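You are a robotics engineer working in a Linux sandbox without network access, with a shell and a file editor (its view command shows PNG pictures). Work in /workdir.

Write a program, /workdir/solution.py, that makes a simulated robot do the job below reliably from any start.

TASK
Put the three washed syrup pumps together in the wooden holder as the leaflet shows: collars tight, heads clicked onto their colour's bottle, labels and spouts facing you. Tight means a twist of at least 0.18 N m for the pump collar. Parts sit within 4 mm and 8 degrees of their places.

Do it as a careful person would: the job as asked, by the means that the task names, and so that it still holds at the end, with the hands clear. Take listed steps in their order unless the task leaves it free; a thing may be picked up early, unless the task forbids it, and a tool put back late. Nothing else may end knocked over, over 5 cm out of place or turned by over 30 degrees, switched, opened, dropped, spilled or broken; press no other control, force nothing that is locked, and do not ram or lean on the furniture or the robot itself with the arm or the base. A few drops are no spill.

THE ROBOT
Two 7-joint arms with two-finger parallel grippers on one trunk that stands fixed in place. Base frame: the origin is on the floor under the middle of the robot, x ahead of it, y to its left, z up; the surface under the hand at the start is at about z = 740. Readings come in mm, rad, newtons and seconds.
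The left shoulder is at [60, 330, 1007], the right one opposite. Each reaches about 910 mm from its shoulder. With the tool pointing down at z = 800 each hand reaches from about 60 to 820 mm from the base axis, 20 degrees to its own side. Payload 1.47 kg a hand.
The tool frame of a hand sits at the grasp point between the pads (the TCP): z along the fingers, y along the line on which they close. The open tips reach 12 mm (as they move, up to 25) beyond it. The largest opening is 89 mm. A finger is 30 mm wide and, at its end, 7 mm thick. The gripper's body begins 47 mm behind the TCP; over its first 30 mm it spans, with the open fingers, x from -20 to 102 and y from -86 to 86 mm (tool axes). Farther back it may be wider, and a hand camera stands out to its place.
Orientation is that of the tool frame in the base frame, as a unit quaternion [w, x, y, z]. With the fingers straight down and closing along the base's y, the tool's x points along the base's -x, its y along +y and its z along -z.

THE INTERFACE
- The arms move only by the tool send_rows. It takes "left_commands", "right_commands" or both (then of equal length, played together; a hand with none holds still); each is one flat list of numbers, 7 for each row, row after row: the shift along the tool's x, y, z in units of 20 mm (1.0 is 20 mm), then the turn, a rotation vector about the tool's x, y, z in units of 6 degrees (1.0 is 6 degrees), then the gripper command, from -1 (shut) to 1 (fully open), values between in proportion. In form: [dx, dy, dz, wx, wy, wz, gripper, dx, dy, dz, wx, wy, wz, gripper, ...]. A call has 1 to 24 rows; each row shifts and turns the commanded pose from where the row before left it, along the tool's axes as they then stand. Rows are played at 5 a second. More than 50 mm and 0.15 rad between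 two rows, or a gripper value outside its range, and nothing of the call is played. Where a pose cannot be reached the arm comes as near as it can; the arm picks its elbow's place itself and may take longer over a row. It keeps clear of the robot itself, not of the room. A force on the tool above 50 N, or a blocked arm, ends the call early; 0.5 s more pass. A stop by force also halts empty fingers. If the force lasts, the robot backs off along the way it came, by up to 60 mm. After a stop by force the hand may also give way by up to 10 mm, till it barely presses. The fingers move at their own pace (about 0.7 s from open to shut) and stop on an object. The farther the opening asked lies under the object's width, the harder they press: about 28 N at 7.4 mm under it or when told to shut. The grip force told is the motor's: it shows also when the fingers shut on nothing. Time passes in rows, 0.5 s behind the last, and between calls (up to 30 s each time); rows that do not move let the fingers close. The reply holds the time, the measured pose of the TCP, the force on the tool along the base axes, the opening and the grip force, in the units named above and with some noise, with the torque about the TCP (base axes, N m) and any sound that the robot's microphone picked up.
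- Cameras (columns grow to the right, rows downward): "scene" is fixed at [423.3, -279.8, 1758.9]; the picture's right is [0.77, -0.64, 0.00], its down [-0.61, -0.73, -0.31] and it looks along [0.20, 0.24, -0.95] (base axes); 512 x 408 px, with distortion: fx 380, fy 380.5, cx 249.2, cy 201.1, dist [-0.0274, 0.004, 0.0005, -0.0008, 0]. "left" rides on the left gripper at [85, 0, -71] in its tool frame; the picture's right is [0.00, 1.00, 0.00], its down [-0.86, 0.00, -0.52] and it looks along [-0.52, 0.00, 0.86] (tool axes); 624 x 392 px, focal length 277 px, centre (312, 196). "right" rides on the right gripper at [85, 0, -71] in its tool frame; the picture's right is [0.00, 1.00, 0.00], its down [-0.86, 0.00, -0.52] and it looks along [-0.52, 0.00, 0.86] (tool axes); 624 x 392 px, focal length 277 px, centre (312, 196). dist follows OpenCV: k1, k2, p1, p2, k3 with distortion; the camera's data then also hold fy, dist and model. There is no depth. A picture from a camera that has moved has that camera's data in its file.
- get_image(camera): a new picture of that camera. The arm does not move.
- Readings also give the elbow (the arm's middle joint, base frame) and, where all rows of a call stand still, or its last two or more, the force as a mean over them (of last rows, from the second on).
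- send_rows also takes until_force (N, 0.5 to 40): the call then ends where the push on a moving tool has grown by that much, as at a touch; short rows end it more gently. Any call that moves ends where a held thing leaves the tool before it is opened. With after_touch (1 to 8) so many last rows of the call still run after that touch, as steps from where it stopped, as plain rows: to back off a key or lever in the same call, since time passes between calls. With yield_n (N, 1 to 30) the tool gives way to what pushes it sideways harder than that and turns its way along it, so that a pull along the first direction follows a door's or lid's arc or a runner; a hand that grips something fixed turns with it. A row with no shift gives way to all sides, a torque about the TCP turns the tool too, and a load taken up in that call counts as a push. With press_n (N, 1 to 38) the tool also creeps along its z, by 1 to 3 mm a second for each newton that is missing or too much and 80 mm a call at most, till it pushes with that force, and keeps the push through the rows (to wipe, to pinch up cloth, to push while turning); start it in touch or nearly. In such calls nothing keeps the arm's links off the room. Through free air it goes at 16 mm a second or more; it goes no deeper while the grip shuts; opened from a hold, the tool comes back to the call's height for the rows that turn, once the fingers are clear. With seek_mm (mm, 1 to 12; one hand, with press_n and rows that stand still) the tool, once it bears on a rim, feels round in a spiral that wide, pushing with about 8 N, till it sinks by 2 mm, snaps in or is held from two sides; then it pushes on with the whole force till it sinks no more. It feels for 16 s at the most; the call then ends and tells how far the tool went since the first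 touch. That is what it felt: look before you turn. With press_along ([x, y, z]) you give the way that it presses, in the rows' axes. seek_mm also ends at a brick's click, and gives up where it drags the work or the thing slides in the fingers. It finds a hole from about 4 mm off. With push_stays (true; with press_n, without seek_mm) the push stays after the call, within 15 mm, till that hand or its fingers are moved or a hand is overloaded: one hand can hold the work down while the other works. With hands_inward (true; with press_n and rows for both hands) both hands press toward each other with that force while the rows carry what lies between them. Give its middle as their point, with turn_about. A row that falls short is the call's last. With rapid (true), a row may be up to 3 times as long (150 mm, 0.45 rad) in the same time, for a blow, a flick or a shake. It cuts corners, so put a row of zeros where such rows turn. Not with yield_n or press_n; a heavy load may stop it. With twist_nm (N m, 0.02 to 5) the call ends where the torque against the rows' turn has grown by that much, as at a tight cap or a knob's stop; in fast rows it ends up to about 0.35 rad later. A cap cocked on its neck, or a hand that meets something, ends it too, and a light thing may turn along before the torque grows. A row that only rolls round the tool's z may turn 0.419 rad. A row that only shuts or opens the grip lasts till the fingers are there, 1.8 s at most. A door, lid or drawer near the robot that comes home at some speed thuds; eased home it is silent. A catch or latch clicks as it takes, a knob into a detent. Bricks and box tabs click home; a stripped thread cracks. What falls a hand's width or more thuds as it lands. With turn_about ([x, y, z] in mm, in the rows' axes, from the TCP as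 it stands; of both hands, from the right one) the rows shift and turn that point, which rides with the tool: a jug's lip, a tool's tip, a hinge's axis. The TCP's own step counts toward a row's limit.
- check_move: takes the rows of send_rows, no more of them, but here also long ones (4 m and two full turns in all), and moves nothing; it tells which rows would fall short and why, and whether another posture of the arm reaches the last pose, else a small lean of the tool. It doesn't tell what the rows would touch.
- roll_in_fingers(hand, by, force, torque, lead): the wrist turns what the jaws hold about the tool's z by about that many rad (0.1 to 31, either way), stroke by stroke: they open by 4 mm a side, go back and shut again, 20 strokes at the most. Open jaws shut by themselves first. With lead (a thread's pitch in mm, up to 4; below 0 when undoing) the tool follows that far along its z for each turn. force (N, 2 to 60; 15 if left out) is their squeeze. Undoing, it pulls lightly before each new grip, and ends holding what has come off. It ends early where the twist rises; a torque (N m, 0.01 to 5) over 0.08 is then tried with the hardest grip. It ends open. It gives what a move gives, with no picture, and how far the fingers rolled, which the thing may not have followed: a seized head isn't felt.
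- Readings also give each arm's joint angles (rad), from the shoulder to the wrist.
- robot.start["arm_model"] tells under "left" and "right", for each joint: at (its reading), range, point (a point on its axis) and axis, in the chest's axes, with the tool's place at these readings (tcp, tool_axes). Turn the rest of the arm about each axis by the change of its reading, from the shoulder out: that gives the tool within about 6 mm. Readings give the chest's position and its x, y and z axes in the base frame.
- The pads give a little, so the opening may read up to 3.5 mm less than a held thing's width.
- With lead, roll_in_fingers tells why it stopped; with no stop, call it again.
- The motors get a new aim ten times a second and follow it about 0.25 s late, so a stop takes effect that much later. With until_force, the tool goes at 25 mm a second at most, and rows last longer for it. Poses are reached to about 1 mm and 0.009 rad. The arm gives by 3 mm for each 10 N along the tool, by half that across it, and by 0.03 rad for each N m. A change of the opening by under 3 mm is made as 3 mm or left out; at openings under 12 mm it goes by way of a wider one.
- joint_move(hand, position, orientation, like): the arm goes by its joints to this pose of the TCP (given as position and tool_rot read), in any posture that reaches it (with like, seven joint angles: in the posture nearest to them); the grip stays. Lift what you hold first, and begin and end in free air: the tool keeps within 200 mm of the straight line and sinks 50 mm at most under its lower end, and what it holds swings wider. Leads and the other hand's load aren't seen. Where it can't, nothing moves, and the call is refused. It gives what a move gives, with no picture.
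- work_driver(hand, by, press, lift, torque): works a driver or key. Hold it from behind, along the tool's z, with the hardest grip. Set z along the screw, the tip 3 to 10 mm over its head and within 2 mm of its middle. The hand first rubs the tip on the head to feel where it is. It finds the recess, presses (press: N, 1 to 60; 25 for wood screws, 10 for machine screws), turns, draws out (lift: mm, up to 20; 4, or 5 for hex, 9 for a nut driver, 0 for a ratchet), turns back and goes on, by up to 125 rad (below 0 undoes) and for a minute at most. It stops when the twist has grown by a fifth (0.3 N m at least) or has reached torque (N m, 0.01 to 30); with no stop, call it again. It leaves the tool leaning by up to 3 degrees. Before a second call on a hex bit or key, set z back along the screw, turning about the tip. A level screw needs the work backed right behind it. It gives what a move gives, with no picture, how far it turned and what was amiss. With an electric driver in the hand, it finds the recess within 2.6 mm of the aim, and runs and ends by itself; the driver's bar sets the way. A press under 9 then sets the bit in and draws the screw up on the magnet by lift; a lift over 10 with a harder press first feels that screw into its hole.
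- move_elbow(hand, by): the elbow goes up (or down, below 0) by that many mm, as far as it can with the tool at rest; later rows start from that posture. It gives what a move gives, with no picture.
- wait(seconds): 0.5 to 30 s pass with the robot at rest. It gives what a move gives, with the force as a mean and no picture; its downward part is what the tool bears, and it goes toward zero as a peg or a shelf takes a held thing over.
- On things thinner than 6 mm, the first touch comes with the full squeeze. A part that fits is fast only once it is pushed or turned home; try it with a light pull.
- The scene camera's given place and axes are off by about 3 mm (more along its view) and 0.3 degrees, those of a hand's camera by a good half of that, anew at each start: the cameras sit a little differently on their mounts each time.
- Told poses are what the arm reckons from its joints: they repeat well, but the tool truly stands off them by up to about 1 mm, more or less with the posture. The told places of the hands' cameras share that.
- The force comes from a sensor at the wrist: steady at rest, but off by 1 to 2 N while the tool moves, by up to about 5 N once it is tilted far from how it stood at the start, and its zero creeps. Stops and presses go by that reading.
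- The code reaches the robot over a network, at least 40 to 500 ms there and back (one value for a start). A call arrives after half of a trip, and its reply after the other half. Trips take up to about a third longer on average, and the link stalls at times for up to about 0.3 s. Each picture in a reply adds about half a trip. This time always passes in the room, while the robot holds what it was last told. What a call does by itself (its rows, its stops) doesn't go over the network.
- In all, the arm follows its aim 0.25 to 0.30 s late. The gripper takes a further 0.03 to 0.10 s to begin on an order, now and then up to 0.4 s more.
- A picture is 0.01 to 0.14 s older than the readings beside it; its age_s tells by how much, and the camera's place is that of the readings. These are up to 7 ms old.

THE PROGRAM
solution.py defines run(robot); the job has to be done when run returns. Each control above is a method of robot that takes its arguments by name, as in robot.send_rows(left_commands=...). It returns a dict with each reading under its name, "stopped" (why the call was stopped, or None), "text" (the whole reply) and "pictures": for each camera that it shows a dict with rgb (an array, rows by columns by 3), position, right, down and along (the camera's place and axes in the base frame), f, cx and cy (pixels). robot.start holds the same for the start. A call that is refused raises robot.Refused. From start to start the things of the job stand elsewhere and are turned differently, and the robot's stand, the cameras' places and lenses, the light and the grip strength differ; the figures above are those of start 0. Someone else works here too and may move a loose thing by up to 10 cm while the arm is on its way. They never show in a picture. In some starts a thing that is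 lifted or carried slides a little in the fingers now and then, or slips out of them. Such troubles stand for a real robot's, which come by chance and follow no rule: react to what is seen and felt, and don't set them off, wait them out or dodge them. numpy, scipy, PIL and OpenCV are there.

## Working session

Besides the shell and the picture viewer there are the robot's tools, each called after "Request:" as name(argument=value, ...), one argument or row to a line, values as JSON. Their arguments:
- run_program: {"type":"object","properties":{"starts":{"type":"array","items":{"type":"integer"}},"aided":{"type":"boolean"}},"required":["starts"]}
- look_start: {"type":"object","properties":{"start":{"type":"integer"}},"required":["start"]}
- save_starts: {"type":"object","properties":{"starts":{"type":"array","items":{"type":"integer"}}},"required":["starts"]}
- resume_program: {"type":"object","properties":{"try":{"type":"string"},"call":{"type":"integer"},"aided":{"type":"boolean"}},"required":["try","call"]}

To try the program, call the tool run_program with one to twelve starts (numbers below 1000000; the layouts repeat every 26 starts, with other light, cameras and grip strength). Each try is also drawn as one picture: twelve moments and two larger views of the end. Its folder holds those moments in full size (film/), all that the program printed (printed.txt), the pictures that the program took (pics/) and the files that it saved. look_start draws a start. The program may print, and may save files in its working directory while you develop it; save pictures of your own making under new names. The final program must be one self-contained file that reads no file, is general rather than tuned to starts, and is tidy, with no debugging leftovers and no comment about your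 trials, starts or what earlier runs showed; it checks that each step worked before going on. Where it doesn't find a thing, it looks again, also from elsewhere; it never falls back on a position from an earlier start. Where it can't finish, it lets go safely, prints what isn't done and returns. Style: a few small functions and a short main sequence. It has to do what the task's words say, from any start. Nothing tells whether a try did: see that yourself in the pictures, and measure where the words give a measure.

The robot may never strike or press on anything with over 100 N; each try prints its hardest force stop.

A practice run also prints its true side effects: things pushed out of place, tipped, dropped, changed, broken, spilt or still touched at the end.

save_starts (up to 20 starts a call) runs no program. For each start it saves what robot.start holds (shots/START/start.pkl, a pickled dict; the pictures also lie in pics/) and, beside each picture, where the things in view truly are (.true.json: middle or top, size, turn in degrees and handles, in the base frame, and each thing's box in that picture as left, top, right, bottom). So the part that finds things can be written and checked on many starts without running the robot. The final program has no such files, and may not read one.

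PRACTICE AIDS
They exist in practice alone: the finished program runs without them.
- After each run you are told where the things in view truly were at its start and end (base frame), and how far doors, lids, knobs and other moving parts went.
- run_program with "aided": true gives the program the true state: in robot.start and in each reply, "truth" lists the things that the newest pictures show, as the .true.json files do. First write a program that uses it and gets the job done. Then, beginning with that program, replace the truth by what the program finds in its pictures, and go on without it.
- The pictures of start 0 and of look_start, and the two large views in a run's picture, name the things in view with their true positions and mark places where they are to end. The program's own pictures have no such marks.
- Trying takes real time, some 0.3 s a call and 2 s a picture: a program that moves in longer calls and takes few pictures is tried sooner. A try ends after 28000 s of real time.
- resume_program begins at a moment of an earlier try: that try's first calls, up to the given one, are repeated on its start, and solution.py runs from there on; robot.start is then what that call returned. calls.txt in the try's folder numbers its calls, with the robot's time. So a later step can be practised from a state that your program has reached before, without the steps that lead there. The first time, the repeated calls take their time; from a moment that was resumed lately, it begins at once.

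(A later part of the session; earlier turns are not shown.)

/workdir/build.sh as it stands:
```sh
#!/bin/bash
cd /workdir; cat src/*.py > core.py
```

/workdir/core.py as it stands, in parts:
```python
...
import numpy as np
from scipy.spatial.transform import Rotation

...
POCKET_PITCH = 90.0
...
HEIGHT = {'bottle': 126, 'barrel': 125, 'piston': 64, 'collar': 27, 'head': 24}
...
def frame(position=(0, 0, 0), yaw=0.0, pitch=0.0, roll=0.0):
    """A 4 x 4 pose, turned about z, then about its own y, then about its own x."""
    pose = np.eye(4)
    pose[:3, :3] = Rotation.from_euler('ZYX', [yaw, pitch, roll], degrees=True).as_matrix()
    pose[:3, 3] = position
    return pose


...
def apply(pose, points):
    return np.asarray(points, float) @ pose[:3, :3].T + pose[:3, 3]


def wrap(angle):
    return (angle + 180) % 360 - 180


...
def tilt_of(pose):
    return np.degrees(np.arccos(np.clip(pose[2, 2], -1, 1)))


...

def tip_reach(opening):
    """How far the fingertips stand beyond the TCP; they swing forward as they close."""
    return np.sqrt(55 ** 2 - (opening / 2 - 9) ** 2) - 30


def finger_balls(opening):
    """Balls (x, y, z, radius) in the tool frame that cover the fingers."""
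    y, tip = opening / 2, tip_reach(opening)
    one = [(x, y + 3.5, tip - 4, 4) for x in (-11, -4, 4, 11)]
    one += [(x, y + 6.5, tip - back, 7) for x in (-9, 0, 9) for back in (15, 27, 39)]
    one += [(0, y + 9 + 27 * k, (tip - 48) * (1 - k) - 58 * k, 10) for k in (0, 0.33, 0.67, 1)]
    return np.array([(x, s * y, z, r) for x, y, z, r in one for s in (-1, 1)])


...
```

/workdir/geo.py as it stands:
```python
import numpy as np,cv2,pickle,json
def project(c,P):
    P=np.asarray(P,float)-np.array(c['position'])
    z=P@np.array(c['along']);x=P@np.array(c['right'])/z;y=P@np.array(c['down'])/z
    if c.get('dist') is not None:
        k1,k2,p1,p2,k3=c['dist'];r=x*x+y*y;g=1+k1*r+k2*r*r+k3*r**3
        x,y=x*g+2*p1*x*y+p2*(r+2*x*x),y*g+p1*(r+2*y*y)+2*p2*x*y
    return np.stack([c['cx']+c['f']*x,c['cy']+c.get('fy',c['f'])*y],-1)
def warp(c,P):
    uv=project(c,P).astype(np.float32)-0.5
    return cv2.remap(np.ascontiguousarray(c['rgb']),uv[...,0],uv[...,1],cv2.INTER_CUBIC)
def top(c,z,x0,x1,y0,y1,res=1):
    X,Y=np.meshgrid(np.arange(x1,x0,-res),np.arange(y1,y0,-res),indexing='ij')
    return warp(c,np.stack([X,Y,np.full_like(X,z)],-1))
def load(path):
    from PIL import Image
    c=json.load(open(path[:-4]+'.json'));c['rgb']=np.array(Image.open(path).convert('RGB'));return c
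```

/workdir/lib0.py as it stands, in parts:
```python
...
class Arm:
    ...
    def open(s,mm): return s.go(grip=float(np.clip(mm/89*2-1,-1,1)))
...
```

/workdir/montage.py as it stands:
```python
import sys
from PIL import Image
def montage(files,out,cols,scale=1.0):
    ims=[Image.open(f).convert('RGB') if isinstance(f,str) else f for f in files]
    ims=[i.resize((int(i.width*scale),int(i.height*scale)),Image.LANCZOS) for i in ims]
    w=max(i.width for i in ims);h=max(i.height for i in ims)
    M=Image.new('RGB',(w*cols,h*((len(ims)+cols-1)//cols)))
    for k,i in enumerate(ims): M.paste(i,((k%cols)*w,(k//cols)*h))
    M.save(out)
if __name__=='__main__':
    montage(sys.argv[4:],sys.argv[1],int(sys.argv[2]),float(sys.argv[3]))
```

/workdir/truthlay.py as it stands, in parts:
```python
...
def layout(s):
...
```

Request:
run_program(
  starts=[263,266,272,277,280,281,269,271,275,278,283,285],
)

```text
start 263: the program ran to its end; ended at 51 s after 35 calls; force stops 0; side effects: none; picture: runs/014_start263/film.png
truly, at the start (base frame, mm): vanilla pump bottle middle [734.0, 2.0, 803.0], turned 152.0 degrees; pump barrel middle [705.0, -320.0, 816.0], turned -118.0 degrees; pump piston middle [455.0, -403.0, 776.0], turned -79.0 degrees; cherry pump bottle middle [638.0, 48.0, 803.0], turned -37.0 degrees; pump barrel middle [682.0, -364.0, 816.0], turned -118.0 degrees; pump piston middle [464.0, -453.0, 776.0], turned -79.0 degrees; mint pump bottle middle [581.0, 297.0, 803.0], turned -129.0 degrees; pump barrel middle [658.0, -408.0, 816.0], turned -118.0 degrees; pump piston middle [473.0, -502.0, 776.0], turned -79.0 degrees; pump collar middle [402.0, 106.0, 753.0], turned -60.0 degrees; yellow pump head middle [461.0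, -87.0, 752.0], turned 48.0 degrees; pump collar middle [751.0, 248.0, 753.0], turned 87.0 degrees; red pump head middle [657.0, -83.0, 752.0], turned -100.0 degrees; pump collar middle [635.0, 192.0, 753.0], turned 162.0 degrees; green pump head middle [471.0, -189.0, 752.0], turned 103.0 degrees; piston holder middle [464.0, -453.0, 752.0], turned -79.0 degrees
truly, at the end (base frame, mm): vanilla pump bottle middle [734.0, 2.0, 803.0], turned 152.0 degrees; pump barrel middle [705.0, -320.0, 816.0], turned -118.0 degrees; pump piston middle [455.0, -403.0, 776.0], turned -79.0 degrees; cherry pump bottle middle [638.0, 48.0, 803.0], turned -37.0 degrees; pump barrel middle [682.0, -364.0, 816.0], turned -118.0 degrees; pump piston middle [464.0, -453.0, 776.0], turned -79.0 degrees; mint pump bottle middle [581.0, 297.0, 803.0], turned -129.0 degrees; pump barrel middle [658.0, -408.0, 816.0], turned -118.0 degrees; pump piston middle [473.0, -502.0, 776.0], turned -79.0 degrees; pump collar middle [402.0, 106.0, 753.0], turned -60.0 degrees; yellow pump head middle [461.0, -87.0, 752.0], turned 48.0 degrees; pump collar middle [751.0, 248.0, 753.0], turned 87.0 degrees; red pump head middle [657.0, -83.0, 752.0], turned -100.0 degrees; pump collar middle [635.0, 192.0, 753.0], turned 162.0 degrees; green pump head middle [471.0, -189.0, 752.0], turned 103.0 degrees; drying stand middle [682.0, -364.0, 805.0], turned -118.0 degrees

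start 266: the program ran to its end; ended at 49 s after 35 calls; force stops 0; side effects: none; picture: runs/014_start266/film.png
truly, at the start (base frame, mm): vanilla pump bottle middle [454.0, -14.0, 803.0], turned 93.0 degrees; pump barrel middle [719.0, -117.0, 816.0], turned -53.0 degrees; pump piston middle [487.0, -225.0, 776.0], turned -91.0 degrees; cherry pump bottle middle [730.0, 139.0, 803.0], turned -44.0 degrees; pump barrel middle [750.0, -157.0, 816.0], turned -53.0 degrees; pump piston middle [486.0, -275.0, 776.0], turned -91.0 degrees; mint pump bottle middle [601.0, 381.0, 803.0], turned -101.0 degrees; pump barrel middle [780.0, -197.0, 816.0], turned -53.0 degrees; pump piston middle [486.0, -325.0, 776.0], turned -91.0 degrees; pump collar middle [814.0, 156.0, 753.0], turned 140.0 degrees; yellow pump head middle [483.0, 158.0, 752.0], turned 18.0 degrees; pump collar middle [711.0, 51.0, 753.0], turned 175.0 degrees; red pump head middle [740.0, 339.0, 752.0], turned 101.0 degrees; pump collar middle [805.0, 42.0, 753.0], turned -25.0 degrees; green pump head middle [765.0, 270.0, 752.0], turned -12.0 degrees; piston holder middle [486.0, -275.0, 752.0], turned -91.0 degrees
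truly, at the end (base frame, mm): vanilla pump bottle middle [454.0, -14.0, 803.0], turned 93.0 degrees; pump barrel middle [719.0, -117.0, 816.0], turned -53.0 degrees; pump piston middle [487.0, -225.0, 776.0], turned -91.0 degrees; cherry pump bottle middle [730.0, 139.0, 803.0], turned -44.0 degrees; pump barrel middle [750.0, -157.0, 816.0], turned -53.0 degrees; pump piston middle [486.0, -275.0, 776.0], turned -91.0 degrees; mint pump bottle middle [601.0, 381.0, 803.0], turned -101.0 degrees; pump barrel middle [780.0, -197.0, 816.0], turned -53.0 degrees; pump piston middle [486.0, -325.0, 776.0], turned -91.0 degrees; pump collar middle [814.0, 156.0, 753.0], turned 140.0 degrees; yellow pump head middle [483.0, 158.0, 752.0], turned 18.0 degrees; pump collar middle [711.0, 51.0, 753.0], turned 175.0 degrees; red pump head middle [740.0, 339.0, 752.0], turned 101.0 degrees; pump collar middle [805.0, 42.0, 753.0], turned -25.0 degrees; green pump head middle [765.0, 270.0, 752.0], turned -12.0 degrees; drying stand middle [750.0, -157.0, 805.0], turned -53.0 degrees

start 272: the program ran to its end; ended at 49 s after 35 calls; force stops 0; side effects: none; picture: runs/014_start272/film.png
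truly, at the start (base frame, mm): vanilla pump bottle middle [741.0, -100.0, 803.0], turned 69.0 degrees; pump barrel middle [682.0, -303.0, 816.0], turned -79.0 degrees; pump piston middle [476.0, -384.0, 776.0], turned -57.0 degrees; cherry pump bottle middle [654.0, -211.0, 803.0], turned -53.0 degrees; pump barrel middle [692.0, -353.0, 816.0], turned -79.0 degrees; pump piston middle [503.0, -426.0, 776.0], turned -57.0 degrees; mint pump bottle middle [614.0, 21.0, 803.0], turned 20.0 degrees; pump barrel middle [702.0, -402.0, 816.0], turned -79.0 degrees; pump piston middle [530.0, -468.0, 776.0], turned -57.0 degrees; pump collar middle [735.0, -10.0, 753.0], turned 98.0 degrees; yellow pump head middle [448.0, -47.0, 752.0], turned -57.0 degrees; pump collar middle [733.0, 60.0, 753.0], turned -48.0 degrees; red pump head middle [685.0, 247.0, 752.0], turned -87.0 degrees; pump collar middle [611.0, 100.0, 753.0], turned -119.0 degrees; green pump head middle [778.0, 197.0, 752.0], turned -91.0 degrees; peg board middle [530.0, 80.0, 756.0], turned -90.0 degrees
truly, at the end (base frame, mm): vanilla pump bottle middle [741.0, -100.0, 803.0], turned 69.0 degrees; pump barrel middle [682.0, -303.0, 816.0], turned -79.0 degrees; pump piston middle [476.0, -384.0, 776.0], turned -57.0 degrees; cherry pump bottle middle [654.0, -211.0, 803.0], turned -53.0 degrees; pump barrel middle [692.0, -353.0, 816.0], turned -79.0 degrees; pump piston middle [503.0, -426.0, 776.0], turned -57.0 degrees; mint pump bottle middle [614.0, 21.0, 803.0], turned 20.0 degrees; pump barrel middle [702.0, -402.0, 816.0], turned -79.0 degrees; pump piston middle [530.0, -468.0, 776.0], turned -57.0 degrees; pump collar middle [735.0, -10.0, 753.0], turned 98.0 degrees; yellow pump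 head middle [448.0, -47.0, 752.0], turned -57.0 degrees; pump collar middle [733.0, 60.0, 753.0], turned -48.0 degrees; red pump head middle [685.0, 247.0, 752.0], turned -87.0 degrees; pump collar middle [611.0, 100.0, 753.0], turned -119.0 degrees; green pump head middle [778.0, 197.0, 752.0], turned -91.0 degrees; drying stand middle [692.0, -353.0, 805.0], turned -79.0 degrees

start 277: the program ran to its end; ended at 58 s after 35 calls; force stops 0; side effects: none; picture: runs/014_start277/film.png
truly, at the start (base frame, mm): vanilla pump bottle middle [882.0, 92.0, 803.0], turned 170.0 degrees; pump barrel middle [754.0, -329.0, 816.0], turned -91.0 degrees; pump piston middle [548.0, -432.0, 776.0], turned -117.0 degrees; cherry pump bottle middle [769.0, 176.0, 803.0], turned 72.0 degrees; pump barrel middle [753.0, -379.0, 816.0], turned -91.0 degrees; pump piston middle [526.0, -477.0, 776.0], turned -117.0 degrees; mint pump bottle middle [751.0, -219.0, 803.0], turned -137.0 degrees; pump barrel middle [751.0, -429.0, 816.0], turned -91.0 degrees; pump piston middle [503.0, -522.0, 776.0], turned -117.0 degrees; pump collar middle [663.0, -345.0, 753.0], turned -19.0 degrees; yellow pump head middle [582.0, 46.0, 754.0], turned 73.0 degrees; pump collar middle [757.0, -56.0, 753.0], turned 97.0 degrees; red pump head middle [566.0, 138.0, 752.0], turned -6.0 degrees; pump collar middle [731.0, 292.0, 753.0], turned -112.0 degrees; green pump head middle [481.0, -29.0, 752.0], turned 172.0 degrees; peg board middle [602.0, 62.0, 756.0], turned -81.0 degrees
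truly, at the end (base frame, mm): vanilla pump bottle middle [882.0, 92.0, 803.0], turned 170.0 degrees; pump barrel middle [754.0, -329.0, 816.0], turned -91.0 degrees; pump piston middle [548.0, -432.0, 776.0], turned -117.0 degrees; cherry pump bottle middle [769.0, 176.0, 803.0], turned 72.0 degrees; pump barrel middle [753.0, -379.0, 816.0], turned -91.0 degrees; pump piston middle [526.0, -477.0, 776.0], turned -117.0 degrees; mint pump bottle middle [751.0, -219.0, 803.0], turned -137.0 degrees; pump barrel middle [751.0, -429.0, 816.0], turned -91.0 degrees; pump piston middle [503.0, -522.0, 776.0], turned -117.0 degrees; pump collar middle [663.0, -345.0, 753.0], turned -19.0 degrees; yellow pump head middle [582.0, 46.0, 754.0], turned 73.0 degrees; pump collar middle [757.0, -56.0, 753.0], turned 97.0 degrees; red pump head middle [566.0, 138.0, 752.0], turned -6.0 degrees; pump collar middle [731.0, 292.0, 753.0], turned -112.0 degrees; green pump head middle [481.0, -29.0, 752.0], turned 172.0 degrees; drying stand middle [753.0, -379.0, 805.0], turned -91.0 degrees

start 280: the program ran to its end; ended at 49 s after 35 calls; force stops 0; side effects: none; picture: runs/014_start280/film.png
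truly, at the start (base frame, mm): vanilla pump bottle middle [331.0, 121.0, 803.0], turned 81.0 degrees; pump barrel middle [679.0, -139.0, 816.0], turned -92.0 degrees; pump piston middle [405.0, -284.0, 776.0], turned -60.0 degrees; cherry pump bottle middle [691.0, 96.0, 803.0], turned 89.0 degrees; pump barrel middle [677.0, -189.0, 816.0], turned -92.0 degrees; pump piston middle [429.0, -327.0, 776.0], turned -60.0 degrees; mint pump bottle middle [451.0, 173.0, 803.0], turned -70.0 degrees; pump barrel middle [676.0, -239.0, 816.0], turned -92.0 degrees; pump piston middle [454.0, -371.0, 776.0], turned -60.0 degrees; pump collar middle [769.0, 268.0, 753.0], turned -111.0 degrees; yellow pump head middle [720.0, -28.0, 752.0], turned 93.0 degrees; pump collar middle [451.0, 65.0, 753.0], turned 171.0 degrees; red pump head middle [549.0, 409.0, 752.0], turned -165.0 degrees; pump collar middle [622.0, 142.0, 753.0], turned -127.0 degrees; green pump head middle [781.0, 198.0, 752.0], turned 95.0 degrees; peg board middle [530.0, 230.0, 756.0], turned -90.0 degrees
truly, at the end (base frame, mm): vanilla pump bottle middle [331.0, 121.0, 803.0], turned 81.0 degrees; pump barrel middle [679.0, -139.0, 816.0], turned -92.0 degrees; pump piston middle [405.0, -284.0, 776.0], turned -60.0 degrees; cherry pump bottle middle [691.0, 96.0, 803.0], turned 89.0 degrees; pump barrel middle [677.0, -189.0, 816.0], turned -92.0 degrees; pump piston middle [429.0, -327.0, 776.0], turned -60.0 degrees; mint pump bottle middle [451.0, 173.0, 803.0], turned -70.0 degrees; pump barrel middle [676.0, -239.0, 816.0], turned -92.0 degrees; pump collar middle [769.0, 268.0, 753.0], turned -111.0 degrees; yellow pump head middle [720.0, -28.0, 752.0], turned 93.0 degrees; pump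 collar middle [451.0, 65.0, 753.0], turned 171.0 degrees; red pump head middle [549.0, 409.0, 752.0], turned -165.0 degrees; pump collar middle [622.0, 142.0, 753.0], turned -127.0 degrees; green pump head middle [781.0, 198.0, 752.0], turned 95.0 degrees; drying stand middle [677.0, -189.0, 805.0], turned -92.0 degrees; peg board middle [530.0, 230.0, 756.0], turned -90.0 degrees

start 281: the program ran to its end; ended at 52 s after 35 calls; force stops 0; side effects: none; picture: runs/014_start281/film.png
truly, at the start (base frame, mm): vanilla pump bottle middle [623.0, 180.0, 803.0], turned -43.0 degrees; pump barrel middle [686.0, -370.0, 816.0], turned -103.0 degrees; pump piston middle [455.0, -527.0, 776.0], turned -68.0 degrees; cherry pump bottle middle [748.0, -36.0, 803.0], turned 107.0 degrees; pump barrel middle [674.0, -418.0, 816.0], turned -103.0 degrees; pump piston middle [474.0, -573.0, 776.0], turned -68.0 degrees; mint pump bottle middle [753.0, -156.0, 803.0], turned 3.0 degrees; pump barrel middle [663.0, -467.0, 816.0], turned -103.0 degrees; pump piston middle [493.0, -619.0, 776.0], turned -68.0 degrees; pump collar middle [663.0, -148.0, 753.0], turned 74.0 degrees; yellow pump head middle [465.0, 161.0, 752.0], turned -134.0 degrees; pump collar middle [708.0, 77.0, 753.0], turned -76.0 degrees; red pump head middle [600.0, -34.0, 764.0], turned 55.0 degrees; pump collar middle [834.0, 171.0, 753.0], turned 19.0 degrees; green pump head middle [456.0, -54.0, 752.0], turned 27.0 degrees; drying stand middle [674.0, -418.0, 805.0], turned -103.0 degrees
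truly, at the end (base frame, mm): vanilla pump bottle middle [623.0, 180.0, 803.0], turned -43.0 degrees; pump barrel middle [686.0, -370.0, 816.0], turned -103.0 degrees; pump piston middle [455.0, -527.0, 776.0], turned -68.0 degrees; cherry pump bottle middle [748.0, -36.0, 803.0], turned 107.0 degrees; pump barrel middle [674.0, -418.0, 816.0], turned -103.0 degrees; pump piston middle [474.0, -573.0, 776.0], turned -68.0 degrees; mint pump bottle middle [753.0, -156.0, 803.0], turned 3.0 degrees; pump barrel middle [663.0, -467.0, 816.0], turned -103.0 degrees; pump piston middle [493.0, -619.0, 776.0], turned -68.0 degrees; pump collar middle [663.0, -148.0, 753.0], turned 74.0 degrees; yellow pump head middle [465.0, 161.0, 752.0], turned -134.0 degrees; pump collar middle [708.0, 77.0, 753.0], turned -76.0 degrees; red pump head middle [600.0, -34.0, 764.0], turned 55.0 degrees; pump collar middle [834.0, 171.0, 753.0], turned 19.0 degrees; green pump head middle [456.0, -54.0, 752.0], turned 27.0 degrees; drying stand middle [674.0, -418.0, 805.0], turned -103.0 degrees

start 269: the program ran to its end; ended at 64 s after 35 calls; force stops 0; side effects: none; picture: runs/014_start269/film.png
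truly, at the start (base frame, mm): vanilla pump bottle middle [676.0, -169.0, 803.0], turned 16.0 degrees; pump barrel middle [694.0, -271.0, 816.0], turned -69.0 degrees; pump piston middle [472.0, -351.0, 776.0], turned -81.0 degrees; cherry pump bottle middle [700.0, -57.0, 803.0], turned 30.0 degrees; pump barrel middle [712.0, -317.0, 816.0], turned -69.0 degrees; pump piston middle [479.0, -401.0, 776.0], turned -81.0 degrees; mint pump bottle middle [658.0, 223.0, 803.0], turned 107.0 degrees; pump barrel middle [730.0, -364.0, 816.0], turned -69.0 degrees; pump piston middle [487.0, -450.0, 776.0], turned -81.0 degrees; pump collar middle [850.0, 185.0, 753.0], turned 102.0 degrees; yellow pump head middle [475.0, -149.0, 752.0], turned -54.0 degrees; pump collar middle [622.0, -47.0, 753.0], turned 63.0 degrees; red pump head middle [416.0, 21.0, 754.0], turned 85.0 degrees; pump collar middle [451.0, 272.0, 753.0], turned -111.0 degrees; green pump head middle [444.0, -53.0, 752.0], turned 123.0 degrees; peg board middle [458.0, 103.0, 756.0], turned -113.0 degrees
truly, at the end (base frame, mm): vanilla pump bottle middle [676.0, -169.0, 803.0], turned 16.0 degrees; pump barrel middle [694.0, -271.0, 816.0], turned -69.0 degrees; pump piston middle [472.0, -351.0, 776.0], turned -81.0 degrees; cherry pump bottle middle [700.0, -57.0, 803.0], turned 30.0 degrees; pump barrel middle [712.0, -317.0, 816.0], turned -69.0 degrees; pump piston middle [479.0, -401.0, 776.0], turned -81.0 degrees; mint pump bottle middle [658.0, 223.0, 803.0], turned 107.0 degrees; pump barrel middle [730.0, -364.0, 816.0], turned -69.0 degrees; pump piston middle [487.0, -450.0, 776.0], turned -81.0 degrees; pump collar middle [850.0, 185.0, 753.0], turned 102.0 degrees; yellow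 pump head middle [475.0, -149.0, 752.0], turned -54.0 degrees; pump collar middle [622.0, -47.0, 753.0], turned 63.0 degrees; red pump head middle [416.0, 21.0, 754.0], turned 85.0 degrees; pump collar middle [451.0, 272.0, 753.0], turned -111.0 degrees; green pump head middle [444.0, -53.0, 752.0], turned 123.0 degrees; drying stand middle [712.0, -317.0, 805.0], turned -69.0 degrees

start 271: the program ran to its end; ended at 56 s after 35 calls; force stops 0; side effects: none; picture: runs/014_start271/film.png
truly, at the start (base frame, mm): vanilla pump bottle middle [729.0, -222.0, 803.0], turned 98.0 degrees; pump barrel middle [726.0, -312.0, 816.0], turned -83.0 degrees; pump piston middle [581.0, -466.0, 776.0], turned -118.0 degrees; cherry pump bottle middle [664.0, -66.0, 803.0], turned 122.0 degrees; pump barrel middle [732.0, -361.0, 816.0], turned -83.0 degrees; pump piston middle [558.0, -510.0, 776.0], turned -118.0 degrees; mint pump bottle middle [815.0, -141.0, 803.0], turned 133.0 degrees; pump barrel middle [738.0, -411.0, 816.0], turned -83.0 degrees; pump piston middle [534.0, -554.0, 776.0], turned -118.0 degrees; pump collar middle [721.0, 38.0, 753.0], turned -106.0 degrees; yellow pump head middle [476.0, -180.0, 752.0], turned 2.0 degrees; pump collar middle [690.0, 128.0, 753.0], turned 107.0 degrees; red pump head middle [523.0, -55.0, 764.0], turned 21.0 degrees; pump collar middle [831.0, 54.0, 753.0], turned -16.0 degrees; green pump head middle [719.0, -158.0, 752.0], turned 81.0 degrees; peg board middle [485.0, -3.0, 756.0], turned -69.0 degrees
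truly, at the end (base frame, mm): vanilla pump bottle middle [729.0, -222.0, 803.0], turned 98.0 degrees; pump barrel middle [726.0, -312.0, 816.0], turned -83.0 degrees; pump piston middle [581.0, -466.0, 776.0], turned -118.0 degrees; cherry pump bottle middle [664.0, -66.0, 803.0], turned 122.0 degrees; pump barrel middle [732.0, -361.0, 816.0], turned -83.0 degrees; pump piston middle [558.0, -510.0, 776.0], turned -118.0 degrees; mint pump bottle middle [815.0, -141.0, 803.0], turned 133.0 degrees; pump barrel middle [738.0, -411.0, 816.0], turned -83.0 degrees; pump piston middle [534.0, -554.0, 776.0], turned -118.0 degrees; pump collar middle [721.0, 38.0, 753.0], turned -106.0 degrees; yellow pump head middle [476.0, -180.0, 752.0], turned 2.0 degrees; pump collar middle [690.0, 128.0, 753.0], turned 107.0 degrees; red pump head middle [523.0, -55.0, 764.0], turned 21.0 degrees; pump collar middle [831.0, 54.0, 753.0], turned -16.0 degrees; green pump head middle [719.0, -158.0, 752.0], turned 81.0 degrees; drying stand middle [732.0, -361.0, 805.0], turned -83.0 degrees

start 275: the program ran to its end; ended at 56 s after 35 calls; force stops 0; side effects: none; picture: runs/014_start275/film.png
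truly, at the start (base frame, mm): vanilla pump bottle middle [794.0, 59.0, 803.0], turned -81.0 degrees; pump barrel middle [720.0, -328.0, 816.0], turned -120.0 degrees; pump piston middle [516.0, -456.0, 776.0], turned -106.0 degrees; cherry pump bottle middle [564.0, 270.0, 803.0], turned -157.0 degrees; pump barrel middle [695.0, -371.0, 816.0], turned -120.0 degrees; pump piston middle [502.0, -504.0, 776.0], turned -106.0 degrees; mint pump bottle middle [684.0, 125.0, 803.0], turned 43.0 degrees; pump barrel middle [670.0, -414.0, 816.0], turned -120.0 degrees; pump piston middle [488.0, -552.0, 776.0], turned -106.0 degrees; pump collar middle [469.0, -252.0, 753.0], turned 79.0 degrees; yellow pump head middle [731.0, -164.0, 752.0], turned 161.0 degrees; pump collar middle [657.0, -111.0, 753.0], turned -170.0 degrees; red pump head middle [809.0, 165.0, 752.0], turned 51.0 degrees; pump collar middle [446.0, -112.0, 753.0], turned -53.0 degrees; green pump head middle [559.0, 103.0, 754.0], turned -108.0 degrees; peg board middle [519.0, 85.0, 756.0], turned -97.0 degrees
truly, at the end (base frame, mm): vanilla pump bottle middle [794.0, 59.0, 803.0], turned -81.0 degrees; pump barrel middle [720.0, -328.0, 816.0], turned -120.0 degrees; pump piston middle [516.0, -456.0, 776.0], turned -106.0 degrees; cherry pump bottle middle [564.0, 270.0, 803.0], turned -157.0 degrees; pump barrel middle [695.0, -371.0, 816.0], turned -120.0 degrees; pump piston middle [502.0, -504.0, 776.0], turned -106.0 degrees; mint pump bottle middle [684.0, 125.0, 803.0], turned 43.0 degrees; pump barrel middle [670.0, -414.0, 816.0], turned -120.0 degrees; pump piston middle [488.0, -552.0, 776.0], turned -106.0 degrees; pump collar middle [469.0, -252.0, 753.0], turned 79.0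 degrees; yellow pump head middle [731.0, -164.0, 752.0], turned 161.0 degrees; pump collar middle [657.0, -111.0, 753.0], turned -170.0 degrees; red pump head middle [809.0, 165.0, 752.0], turned 51.0 degrees; pump collar middle [446.0, -112.0, 753.0], turned -53.0 degrees; green pump head middle [559.0, 103.0, 754.0], turned -108.0 degrees; drying stand middle [695.0, -371.0, 805.0], turned -120.0 degrees

start 278: the program ran to its end; ended at 47 s after 35 calls; force stops 0; side effects: none; picture: runs/014_start278/film.png
truly, at the start (base frame, mm): vanilla pump bottle middle [637.0, 272.0, 803.0], turned 123.0 degrees; pump barrel middle [652.0, -305.0, 816.0], turned -79.0 degrees; pump piston middle [552.0, -459.0, 776.0], turned -107.0 degrees; cherry pump bottle middle [727.0, 17.0, 803.0], turned -104.0 degrees; pump barrel middle [661.0, -354.0, 816.0], turned -79.0 degrees; pump piston middle [538.0, -507.0, 776.0], turned -107.0 degrees; mint pump bottle middle [857.0, 86.0, 803.0], turned -74.0 degrees; pump barrel middle [670.0, -403.0, 816.0], turned -79.0 degrees; pump piston middle [524.0, -555.0, 776.0], turned -107.0 degrees; pump collar middle [686.0, -176.0, 753.0], turned -10.0 degrees; yellow pump head middle [559.0, 207.0, 752.0], turned -1.0 degrees; pump collar middle [652.0, -65.0, 753.0], turned 131.0 degrees; red pump head middle [479.0, 159.0, 752.0], turned -13.0 degrees; pump collar middle [348.0, -135.0, 753.0], turned 151.0 degrees; green pump head middle [475.0, -87.0, 752.0], turned -61.0 degrees; drying stand middle [661.0, -354.0, 805.0], turned -79.0 degrees
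truly, at the end (base frame, mm): vanilla pump bottle middle [637.0, 272.0, 803.0], turned 123.0 degrees; pump barrel middle [652.0, -305.0, 816.0], turned -79.0 degrees; pump piston middle [552.0, -459.0, 776.0], turned -107.0 degrees; cherry pump bottle middle [727.0, 17.0, 803.0], turned -104.0 degrees; pump barrel middle [661.0, -354.0, 816.0], turned -79.0 degrees; pump piston middle [538.0, -507.0, 776.0], turned -107.0 degrees; mint pump bottle middle [857.0, 86.0, 803.0], turned -74.0 degrees; pump barrel middle [670.0, -403.0, 816.0], turned -79.0 degrees; pump piston middle [524.0, -555.0, 776.0], turned -107.0 degrees; pump collar middle [686.0, -176.0, 753.0], turned -10.0 degrees; yellow pump head middle [559.0, 207.0, 752.0], turned -1.0 degrees; pump collar middle [652.0, -65.0, 753.0], turned 131.0 degrees; red pump head middle [479.0, 159.0, 752.0], turned -13.0 degrees; pump collar middle [348.0, -135.0, 753.0], turned 151.0 degrees; green pump head middle [475.0, -87.0, 752.0], turned -61.0 degrees; drying stand middle [661.0, -354.0, 805.0], turned -79.0 degrees

start 283: the program ran to its end; ended at 57 s after 35 calls; force stops 0; side effects: none; picture: runs/014_start283/film.png
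truly, at the start (base frame, mm): vanilla pump bottle middle [764.0, 136.0, 803.0], turned 39.0 degrees; pump barrel middle [711.0, -245.0, 816.0], turned -74.0 degrees; pump piston middle [559.0, -462.0, 776.0], turned -79.0 degrees; cherry pump bottle middle [664.0, 151.0, 803.0], turned -63.0 degrees; pump barrel middle [725.0, -293.0, 816.0], turned -74.0 degrees; pump piston middle [569.0, -511.0, 776.0], turned -79.0 degrees; mint pump bottle middle [758.0, 264.0, 803.0], turned 10.0 degrees; pump barrel middle [738.0, -341.0, 816.0], turned -74.0 degrees; pump piston middle [578.0, -560.0, 776.0], turned -79.0 degrees; pump collar middle [664.0, -19.0, 753.0], turned 167.0 degrees; yellow pump head middle [826.0, -109.0, 752.0], turned -169.0 degrees; pump collar middle [369.0, -117.0, 753.0], turned 74.0 degrees; red pump head middle [741.0, 38.0, 752.0], turned -153.0 degrees; pump collar middle [740.0, -148.0, 753.0], turned 123.0 degrees; green pump head middle [533.0, -151.0, 752.0], turned 16.0 degrees; piston holder middle [569.0, -511.0, 752.0], turned -79.0 degrees
truly, at the end (base frame, mm): vanilla pump bottle middle [764.0, 136.0, 803.0], turned 39.0 degrees; pump barrel middle [711.0, -245.0, 816.0], turned -74.0 degrees; pump piston middle [559.0, -462.0, 776.0], turned -79.0 degrees; cherry pump bottle middle [664.0, 151.0, 803.0], turned -63.0 degrees; pump barrel middle [725.0, -293.0, 816.0], turned -74.0 degrees; pump piston middle [569.0, -511.0, 776.0], turned -79.0 degrees; mint pump bottle middle [758.0, 264.0, 803.0], turned 10.0 degrees; pump barrel middle [738.0, -341.0, 816.0], turned -74.0 degrees; pump piston middle [578.0, -560.0, 776.0], turned -79.0 degrees; pump collar middle [664.0, -19.0, 753.0], turned 167.0 degrees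; yellow pump head middle [826.0, -109.0, 752.0], turned -169.0 degrees; pump collar middle [369.0, -117.0, 753.0], turned 74.0 degrees; red pump head middle [741.0, 38.0, 752.0], turned -153.0 degrees; pump collar middle [740.0, -148.0, 753.0], turned 123.0 degrees; green pump head middle [533.0, -151.0, 752.0], turned 16.0 degrees; drying stand middle [725.0, -293.0, 805.0], turned -74.0 degrees

start 285: the program ran to its end; ended at 51 s after 35 calls; force stops 0; side effects: none; picture: runs/014_start285/film.png
truly, at the start (base frame, mm): vanilla pump bottle middle [883.0, 0.0, 803.0], turned 90.0 degrees; pump barrel middle [664.0, -388.0, 816.0], turned -65.0 degrees; pump piston middle [448.0, -443.0, 776.0], turned -86.0 degrees; cherry pump bottle middle [701.0, -182.0, 803.0], turned 30.0 degrees; pump barrel middle [684.0, -433.0, 816.0], turned -65.0 degrees; pump piston middle [452.0, -493.0, 776.0], turned -86.0 degrees; mint pump bottle middle [389.0, -9.0, 803.0], turned 25.0 degrees; pump barrel middle [705.0, -479.0, 816.0], turned -65.0 degrees; pump piston middle [455.0, -543.0, 776.0], turned -86.0 degrees; pump collar middle [680.0, 146.0, 753.0], turned -42.0 degrees; yellow pump head middle [421.0, 67.0, 752.0], turned -83.0 degrees; pump collar middle [604.0, -103.0, 753.0], turned 121.0 degrees; red pump head middle [522.0, 112.0, 752.0], turned -96.0 degrees; pump collar middle [683.0, -293.0, 753.0], turned -33.0 degrees; green pump head middle [633.0, -27.0, 752.0], turned 60.0 degrees; peg board middle [530.0, -20.0, 756.0], turned -90.0 degrees
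truly, at the end (base frame, mm): vanilla pump bottle middle [883.0, 0.0, 803.0], turned 90.0 degrees; pump barrel middle [664.0, -388.0, 816.0], turned -65.0 degrees; pump piston middle [448.0, -443.0, 776.0], turned -86.0 degrees; cherry pump bottle middle [701.0, -182.0, 803.0], turned 30.0 degrees; pump barrel middle [684.0, -433.0, 816.0], turned -65.0 degrees; pump piston middle [452.0, -493.0, 776.0], turned -86.0 degrees; mint pump bottle middle [389.0, -9.0, 803.0], turned 25.0 degrees; pump barrel middle [705.0, -479.0, 816.0], turned -65.0 degrees; pump piston middle [455.0, -543.0, 776.0], turned -86.0 degrees; pump collar middle [680.0, 146.0, 753.0], turned -42.0 degrees; yellow pump head middle [421.0, 67.0, 752.0], turned -83.0 degrees; pump collar middle [604.0, -103.0, 753.0], turned 121.0 degrees; red pump head middle [522.0, 112.0, 752.0], turned -96.0 degrees; pump collar middle [683.0, -293.0, 753.0], turned -33.0 degrees; green pump head middle [633.0, -27.0, 752.0], turned 60.0 degrees; drying stand middle [684.0, -433.0, 805.0], turned -65.0 degrees
```

```bash
cd /workdir; cat > ds.py <<'E'
import glob,json,numpy as np
import geo
def pics(run,cams=('left','right')):
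    out=[]
    for f in sorted(glob.glob(f'/workdir/runs/{run}/pics/*.png')):
        n,cam=f.split('/')[-1][:-4].split('_')
        if cam in cams and n!='000':
            c=geo.load(f);c['cam']=cam;c['n']=int(n);out.append(c)
    return out
RUNS=[r.split('/')[-1] for r in sorted(glob.glob('/workdir/runs/01[34]_*'))]
E
python - <<'E'
from ds import *
from truthlay import layout
from core import *
np.set_printoptions(precision=2,suppress=True,linewidth=170)
for r in RUNS:
    P=pics(r);s=int(r.split('start')[1]);T=layout(s)
    med={k:np.array([np.median(c['rgb'][:240,150:470].reshape(-1,3),0) for c in P if c['cam']==k]) for k in('left','right')}
    print(s,'L',med['left'].mean(0).round(),med['left'][:,1].min(),med['left'][:,1].max(),'R',med['right'].mean(0).round(),med['right'][:,1].min(),med['right'][:,1].max(),P[0]['f'],P[-1]['f'],P[-1]['cx'],P[-1].get('dist'))
E
```

```text
260 L [125. 124. 125.] 110.0 144.0 R [122. 120. 114.] 102.0 140.0 277.4 277.4 312.0 None
282 L [94. 99. 98.] 89.0 113.0 R [100. 104.  96.] 92.0 126.0 277.4 277.4 312.0 None
263 L [94. 97. 90.] 89.0 109.0 R [104. 100.  88.] 87.0 122.0 277.4 277.4 312.0 None
266 L [120. 120. 112.] 103.0 141.0 R [113. 118. 109.] 95.0 136.0 277.4 277.4 312.0 None
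269 L [122. 121. 120.] 109.0 149.0 R [112. 111. 103.] 98.0 131.0 277.4 277.4 312.0 None
271 L [129. 112. 101.] 101.0 126.0 R [113. 114. 107.] 97.0 134.0 277.4 277.4 312.0 None
272 L [ 85.  94. 103.] 87.0 101.0 R [92. 96. 96.] 85.0 107.0 277.4 277.4 312.0 None
275 L [109. 112. 110.] 95.0 124.0 R [92. 91. 84.] 79.0 102.0 277.4 277.4 312.0 None
277 L [102. 101.  93.] 85.0 113.0 R [103. 103.  92.] 95.0 120.0 277.4 277.4 312.0 None
278 L [88. 94. 94.] 88.0 102.0 R [90. 91. 83.] 87.0 99.0 277.4 277.4 312.0 None
280 L [86. 84. 80.] 73.0 97.0 R [100.  96.  86.] 82.0 114.0 277.4 277.4 312.0 None
281 L [105. 107. 102.] 96.0 122.0 R [115. 121. 116.] 112.0 136.0 277.4 277.4 312.0 None
283 L [ 97. 102. 101.] 91.0 118.0 R [109. 114. 114.] 98.0 134.0 277.4 277.4 312.0 None
285 L [100.  96.  92.] 85.0 109.0 R [108. 103.  93.] 92.0 127.0 277.4 277.4 312.0 None
```

```bash
cd /workdir; cat > src/b_shapes.py <<'E'


# ---------------------------------------------------------------- shapes of the things

def oblong(length, width, z, corner=0.0, y=0.0):
    """A level outline with these half sizes and rounded corners."""
    angles = np.radians(np.arange(5, 360, 10) if corner else np.arange(45, 360, 90))
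    way = np.column_stack([np.cos(angles), np.sin(angles)])
    points = np.sign(way) * [length - corner, width - corner] + corner * way + [0, y]
    return np.column_stack([points, np.full(len(points), z)])


def ring(radius, z):
    return oblong(radius, radius, z, radius)


class Solid:
    """A convex body between two outlines, of which those named in rims show as edges."""

    def __init__(self, low, high, rims=(0, 1)):
        self.ends, self.rims = np.array([low, high]), rims
        self.corners = np.vstack(self.ends)
        self.planes = np.unique(ConvexHull(self.corners).equations.round(4), axis=0)

    def edges(self, eye):
        """The lines that may show from this viewpoint, as pairs of points."""
        low, high = self.ends
        facing = np.sum(np.cross(np.roll(low, -1, 0) - low, high - low) * (eye - low), axis=1) > 0
        turning = (facing != np.roll(facing, 1)) | (len(low) == 4)
        return np.concatenate([np.stack([low, high], 1)[turning]] + [loop(self.ends[k]) for k in self.rims])

    def hides(self, points, eye):
        depth = points @ self.planes[:, :3].T + self.planes[:, 3] + 0.15
        slope = (eye - points) @ self.planes[:, :3].T
        crossing = -depth / np.where(slope == 0, 1e-9, slope)
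        enters = np.where(slope < 0, crossing, 0).max(axis=1).clip(0)
        leaves = np.where(slope >= 0, crossing, 1).min(axis=1).clip(None, 1)
        return enters < leaves


def loop(outline):
    return np.stack([outline, np.roll(outline, -1, 0)], 1)


def rod(radius, low, high, rims=(0, 1)):
    return Solid(ring(radius, low), ring(radius, high), rims)


def slab(length, width, low, high):
    return Solid(oblong(length, width, low), oblong(length, width, high))


SPOUT = frame((0, 0, 17), pitch=90)
SOLIDS = {
    'bottle': [Solid(oblong(25, 25, 0, 6), oblong(25, 25, 100, 6), (0,)), Solid(oblong(25, 25, 100, 6), ring(14, 106), (0,)),
               rod(14, 106, 126, (1,))],
    'barrel': [rod(3.15, 0, 76, (0,)), Solid(ring(5, 82), ring(9.75, 92), ()), rod(9.75, 92, 116, ()), rod(13.6, 116, 125)],
    'piston': [rod(5.75, 0, 19, (0,)), rod(6.5, 19, 28), rod(5, 28, 64, (1,))],
    'collar': [rod(18, 0, 27)],
    'head': [rod(8.5, 0, 12, (0,)), rod(14, 12, 24), Solid(*(apply(SPOUT, ring(3.25, x)) for x in (13, 49)), (1,))],
    'holder': [slab(38, 134, 0, 34)],
    'stand': [slab(85, 25, 128, 130)],
    'rack': [slab(80, 25, 0, 24)],
    'board': [slab(85, 25, 0, 12)],
    'leaflet': [Solid(oblong(110, 235, 0) + (105, 0, 0), oblong(110, 235, 105) + (105, 0, 0)),
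                Solid(oblong(100, 220, 100) + (115, 0, 0), oblong(20, 220, 380) + (195, 0, 0))],
}
HOLES = {'bottle': [ring(11, 126)], 'barrel': [ring(7.5, 125)], 'collar': [ring(6, 27)],
         'holder': [oblong(26, 26, 34, y=y) for y in (-POCKET_PITCH, 0, POCKET_PITCH)]}


def tip_reach(opening):
    """How far the fingertips stand beyond the TCP; they swing forward as they close."""
    return np.sqrt(55 ** 2 - (opening / 2 - 9) ** 2) - 30


def finger_solids(opening):
    """Bodies in the tool frame that amply cover the pads and their links."""
    y, tip = opening / 2, tip_reach(opening)
    outlines = [(16, 5.5, tip + 2, y + 4), (17, 10, tip - 40, y + 8.5), (17, 13, tip - 48, y + 12), (17, 22, -62, 42)]
    return [Solid(*(oblong(length, width, z, y=side * middle) for length, width, z, middle in pair))
            for side in (-1, 1) for pair in zip(outlines, outlines[1:])]
E
python - <<'E'
import re
s=open('/workdir/src/c_room.py').read()
i=s.index('def tip_reach');j=s.index('def finger_balls')
open('/workdir/src/c_room.py','w').write(s[:i]+s[j:])
s=open('/workdir/src/a_head.py').read()
s=s.replace("from scipy.spatial.transform import Rotation","from scipy.spatial import ConvexHull\nfrom scipy.spatial.transform import Rotation")
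open('/workdir/src/a_head.py','w').write(s)
E
cat > src/e_view.py <<'E'


# ---------------------------------------------------------------- pictures

class View:
    """A picture from a hand's camera, with its colours told as multiples of the table's grey."""

    def __init__(self, picture, tool, opening, mount_error):
        self.focal, self.centre = picture['f'], np.array([picture['cx'], picture['cy']]) - 0.5
        self.camera = np.eye(4)
        self.camera[:3] = np.column_stack([picture[name] for name in ('right', 'down', 'along', 'position')])
        self.camera = self.camera @ mount_error
        self.eye, self.tool = self.camera[:3, 3], tool
        self.fingers = [(tool, solid) for solid in finger_solids(opening)]
        rgb = cv2.GaussianBlur(np.asarray(picture['rgb'], np.float32), (0, 0), 0.6)
        self.clear = np.ones(rgb.shape[:2], np.float32)
        self.blank_out(self.fingers)
        greyish = (self.clear > 0) & (np.ptp(rgb, axis=2) < 0.3 * rgb.max(axis=2)) & (rgb.max(axis=2) > 50)
        self.rgb = rgb / np.median(rgb[greyish], axis=0)

    def project(self, points, camera=None):
        local = apply(np.linalg.inv(self.camera if camera is None else camera), points)
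        return self.centre + self.focal * local[..., :2] / np.maximum(local[..., 2:], 1)

    def sample(self, image, pixels):
        pixels = np.float32(np.clip(pixels, -9, 9999))
        return cv2.remap(image, pixels[..., 0], pixels[..., 1], cv2.INTER_LINEAR)

    def blank_out(self, bodies):
        for pose, solid in bodies:
            outline = cv2.convexHull(np.int32(self.project(apply(pose, solid.corners))))
            cv2.fillConvexPoly(self.clear, outline, 0)
E
./build.sh; python - <<'E'
from ds import *
from truthlay import layout
from core import *
from PIL import Image
import montage
ims=[]
for f,o in (('012_start0/pics/%s'%n,o) for n,o in []): pass
import glob
fs=sorted(glob.glob('runs/012_start0/pics/*_right.png'))[1:]
M=np.eye(4);M[:3]=np.array([[0,1,0],[-.8555,0,-.5178],[-.5178,0,.8555],[84.6,0,-70.6]]).T
for f,o in zip(fs,(0,10,28,36,50,70,89)):
    c=geo.load(f);cam=np.eye(4);cam[:3]=np.column_stack([c[n] for n in('right','down','along','position')])
    v=View(c,cam@np.linalg.inv(M),o,np.eye(4))
    im=np.clip(c['rgb']*2.0,0,255).astype(np.uint8);e=cv2.morphologyEx(v.clear,cv2.MORPH_GRADIENT,np.ones((2,2)))>0
    im[e]=(255,0,0);ims.append(Image.fromarray(im[180:]))
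montage.montage([ims[i] for i in(1,2,3,4,5,6)],'v/a.png',2)
E
```

```text
(no output)
```

View /workdir/v/a.png

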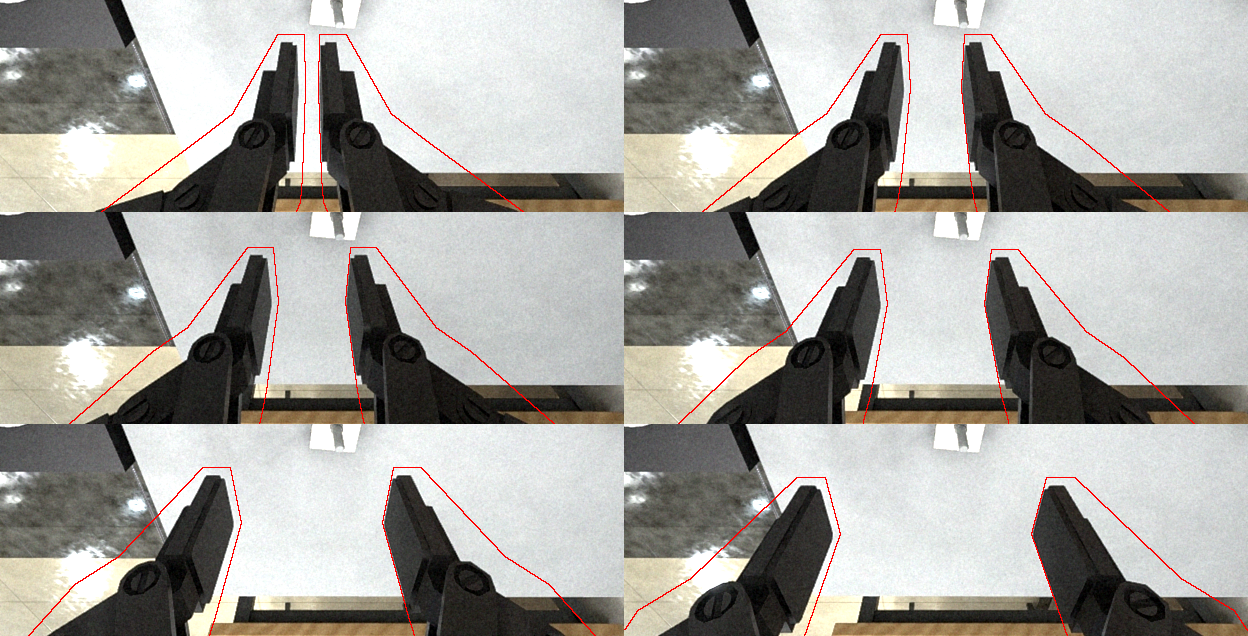

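```bash
cd /workdir; cat >> ds.py <<'E'
import core
M=np.eye(4);M[:3]=np.array([[0,1,0],[-.8555,0,-.5178],[-.5178,0,.8555],[84.6,0,-70.6]]).T
def view(c,o=89,err=np.eye(4)):
    cam=np.eye(4);cam[:3]=np.column_stack([c[n] for n in('right','down','along','position')])
    v=core.View(c,cam@np.linalg.inv(M),o,err);v.pic=c;return v
E
python - <<'E'
from ds import *
from truthlay import layout
from core import *
import collections
np.set_printoptions(precision=2,suppress=True,linewidth=170)
S=collections.defaultdict(list)
for r in RUNS:
    s=int(r.split('start')[1]);T=layout(s)
    if s%26==23: continue
    V=[view(c) for c in pics(r)]
    for t in T:
        pts={'bottle':np.vstack([ring(20,102),oblong(22,22,20,5)]),'collar':ring(12,27),'head':ring(8,24),'holder':oblong(32,125,34,30),'rack':oblong(72,18,24),'board':oblong(75,18,12),'barrel':ring(10.5,125),'piston':np.array([[0,0,z] for z in(30,40,50)])}.get(t.kind)
        if pts is None or tilt_of(t.pose)>90: continue
        P=apply(t.pose,pts)
        for v in V:
            uv=v.project(P)[None];ok=v.sample(v.clear,uv)[0]>0.99
            for o in T:
                if o is not t and o.kind in('bottle','stand','leaflet'):
                    for sol in SOLIDS[o.kind]:
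                        inv=np.linalg.inv(o.pose);ok&=~sol.hides(apply(inv,P),apply(inv,v.eye))
            S[t.kind+(t.colour if t.kind=='head' else '')]+=list(v.sample(v.rgb,uv)[0][ok])
for k,a in S.items():
    a=np.array(a)+0.03;q=[1,10,50,90,99]
    print(f'{k:11s} R/G',np.percentile(a[:,0]/a[:,1],q),'B/G',np.percentile(a[:,2]/a[:,1],q),'max',np.percentile(a.max(1),q))
E
```

```text
bottle      R/G [1.03 1.11 1.62 1.96 2.91] B/G [0.34 0.51 0.75 0.96 1.  ] max [0.17 0.38 0.64 0.86 1.19]
barrel      R/G [1.01 1.02 1.03 1.03 1.04] B/G [0.94 0.95 0.97 0.98 0.99] max [0.75 1.35 1.77 1.94 2.06]
piston      R/G [0.98 0.99 1.   1.02 1.03] B/G [0.94 0.96 0.98 1.   1.01] max [0.53 0.59 0.68 0.87 1.24]
collar      R/G [0.98 1.01 1.03 1.06 1.11] B/G [0.93 0.97 1.   1.02 1.04] max [0.26 0.31 0.41 0.66 0.83]
headyellow  R/G [1.13 1.2  1.24 1.26 1.28] B/G [0.17 0.2  0.31 0.51 0.74] max [1.15 1.57 1.75 1.91 1.94]
headred     R/G [1.51 1.94 3.01 3.7  4.25] B/G [0.86 0.9  0.95 0.99 1.01] max [1.07 1.22 1.35 1.47 1.54]
headgreen   R/G [0.44 0.47 0.52 0.67 0.79] B/G [0.53 0.55 0.6  0.71 0.77] max [0.89 0.97 1.08 1.24 1.34]
board       R/G [1.01 1.02 1.03 1.04 2.7 ] B/G [0.94 0.96 0.97 0.97 0.98] max [1.06 1.54 1.7  1.81 1.92]
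rack        R/G [0.99 1.02 1.03 1.03 1.04] B/G [0.95 0.96 0.97 0.98 0.98] max [0.65 1.56 1.73 1.86 1.98]
holder      R/G [1.24 1.26 1.3  1.36 1.55] B/G [0.37 0.61 0.65 0.7  0.72] max [0.49 0.97 1.35 1.51 1.62]
```

```bash
cd /workdir; python - <<'E'
from ds import *
from truthlay import layout
from core import *
import collections
np.set_printoptions(precision=2,suppress=True,linewidth=170)
S=collections.defaultdict(list)
for r in RUNS:
    s=int(r.split('start')[1]);T=layout(s)
    if s%26==23: continue
    V=[view(c) for c in pics(r)]
    for v in V:
        hsv=cv2.cvtColor(v.rgb,cv2.COLOR_RGB2HSV);hsv[...,0]=wrap(hsv[...,0])
        lab=np.zeros(hsv.shape[:2],np.uint8)
        order=sorted(T,key=lambda t:(t.pose[2,3]+HEIGHT.get(t.kind,{'stand':130,'leaflet':140}.get(t.kind,10))))
        for i,t in enumerate(order):
            for sol in SOLIDS[t.kind]+([slab(86,41,0,130)] if t.kind=='stand' else []):
                cv2.fillConvexPoly(lab,cv2.convexHull(np.int32(v.project(apply(t.pose,sol.corners)).round())),i+1)
        for i,t in enumerate(order):
            m=cv2.erode(np.uint8((lab==i+1)&(v.clear>0)),np.ones((7,7)))>0
            S[t.kind+(t.colour if t.kind=='head' else '')].append(hsv[m][::3])
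        tab=np.zeros_like(lab);H=[t for t in T if t.kind=='holder'][0].pose
        cv2.fillConvexPoly(tab,cv2.convexHull(np.int32(v.project(apply(H,oblong(300,500,0))))),1)
        S['table'].append(hsv[cv2.erode(np.uint8((lab==0)&(tab>0)&(v.clear>0)),np.ones((9,9)))>0][::20])
for k,a in S.items():
    a=np.vstack(a);q=[1,10,50,90,99]
    if len(a): print(f'{k:11s} hue',np.percentile(a[:,0],q).round(),'sat',np.percentile(a[:,1],q),'val',np.percentile(a[:,2],q))
E
```

```text
board       hue [21. 28. 34. 40. 48.] sat [0.04 0.05 0.06 0.07 0.11] val [0.53 1.23 1.62 1.75 1.84]
rack        hue [22. 28. 34. 44. 58.] sat [0.04 0.05 0.06 0.09 0.12] val [0.48 0.64 1.62 1.8  1.95]
holder      hue [26. 29. 32. 33. 35.] sat [0.33 0.42 0.5  0.71 0.85] val [0.32 0.48 1.06 1.41 1.56]
headyellow  hue [-19.  41.  44.  46.  46.] sat [0.01 0.54 0.78 0.86 0.91] val [0.48 0.91 1.65 1.85 1.92]
headred     hue [-1.  1.  2.  3.  5.] sat [0.3  0.52 0.71 0.78 0.82] val [0.41 0.74 1.27 1.42 1.53]
headgreen   hue [114. 126. 129. 131. 134.] sat [0.21 0.35 0.5  0.56 0.63] val [0.28 0.58 1.02 1.18 1.39]
collar      hue [-173. -109.    7.   81.  172.] sat [0.01 0.02 0.04 0.11 0.49] val [0.01 0.14 0.31 0.59 0.77]
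piston      hue [-140.   23.   43.   79.  143.] sat [0.   0.01 0.04 0.07 0.09] val [0.41 0.52 0.68 1.53 1.76]
bottle      hue [-1. 13. 18. 22. 89.] sat [0.06 0.19 0.62 0.79 0.97] val [0.15 0.34 0.55 0.81 1.22]
stand       hue [-171. -136.   22.   51.  169.] sat [0.   0.01 0.03 0.11 0.61] val [0.39 0.58 0.86 1.34 2.24]
barrel      hue [-56.  25.  36.  47.  70.] sat [0.01 0.04 0.07 0.1  0.21] val [0.32 0.54 0.95 1.82 2.01]
leaflet     hue [-160.   -3.   32.   44.  149.] sat [0.   0.02 0.1  0.56 0.73] val [0.11 0.37 0.99 1.61 1.81]
table       hue [-177. -155.  -39.  142.  177.] sat [0.   0.   0.01 0.02 0.06] val [0.69 0.87 1.01 1.12 1.53]
```

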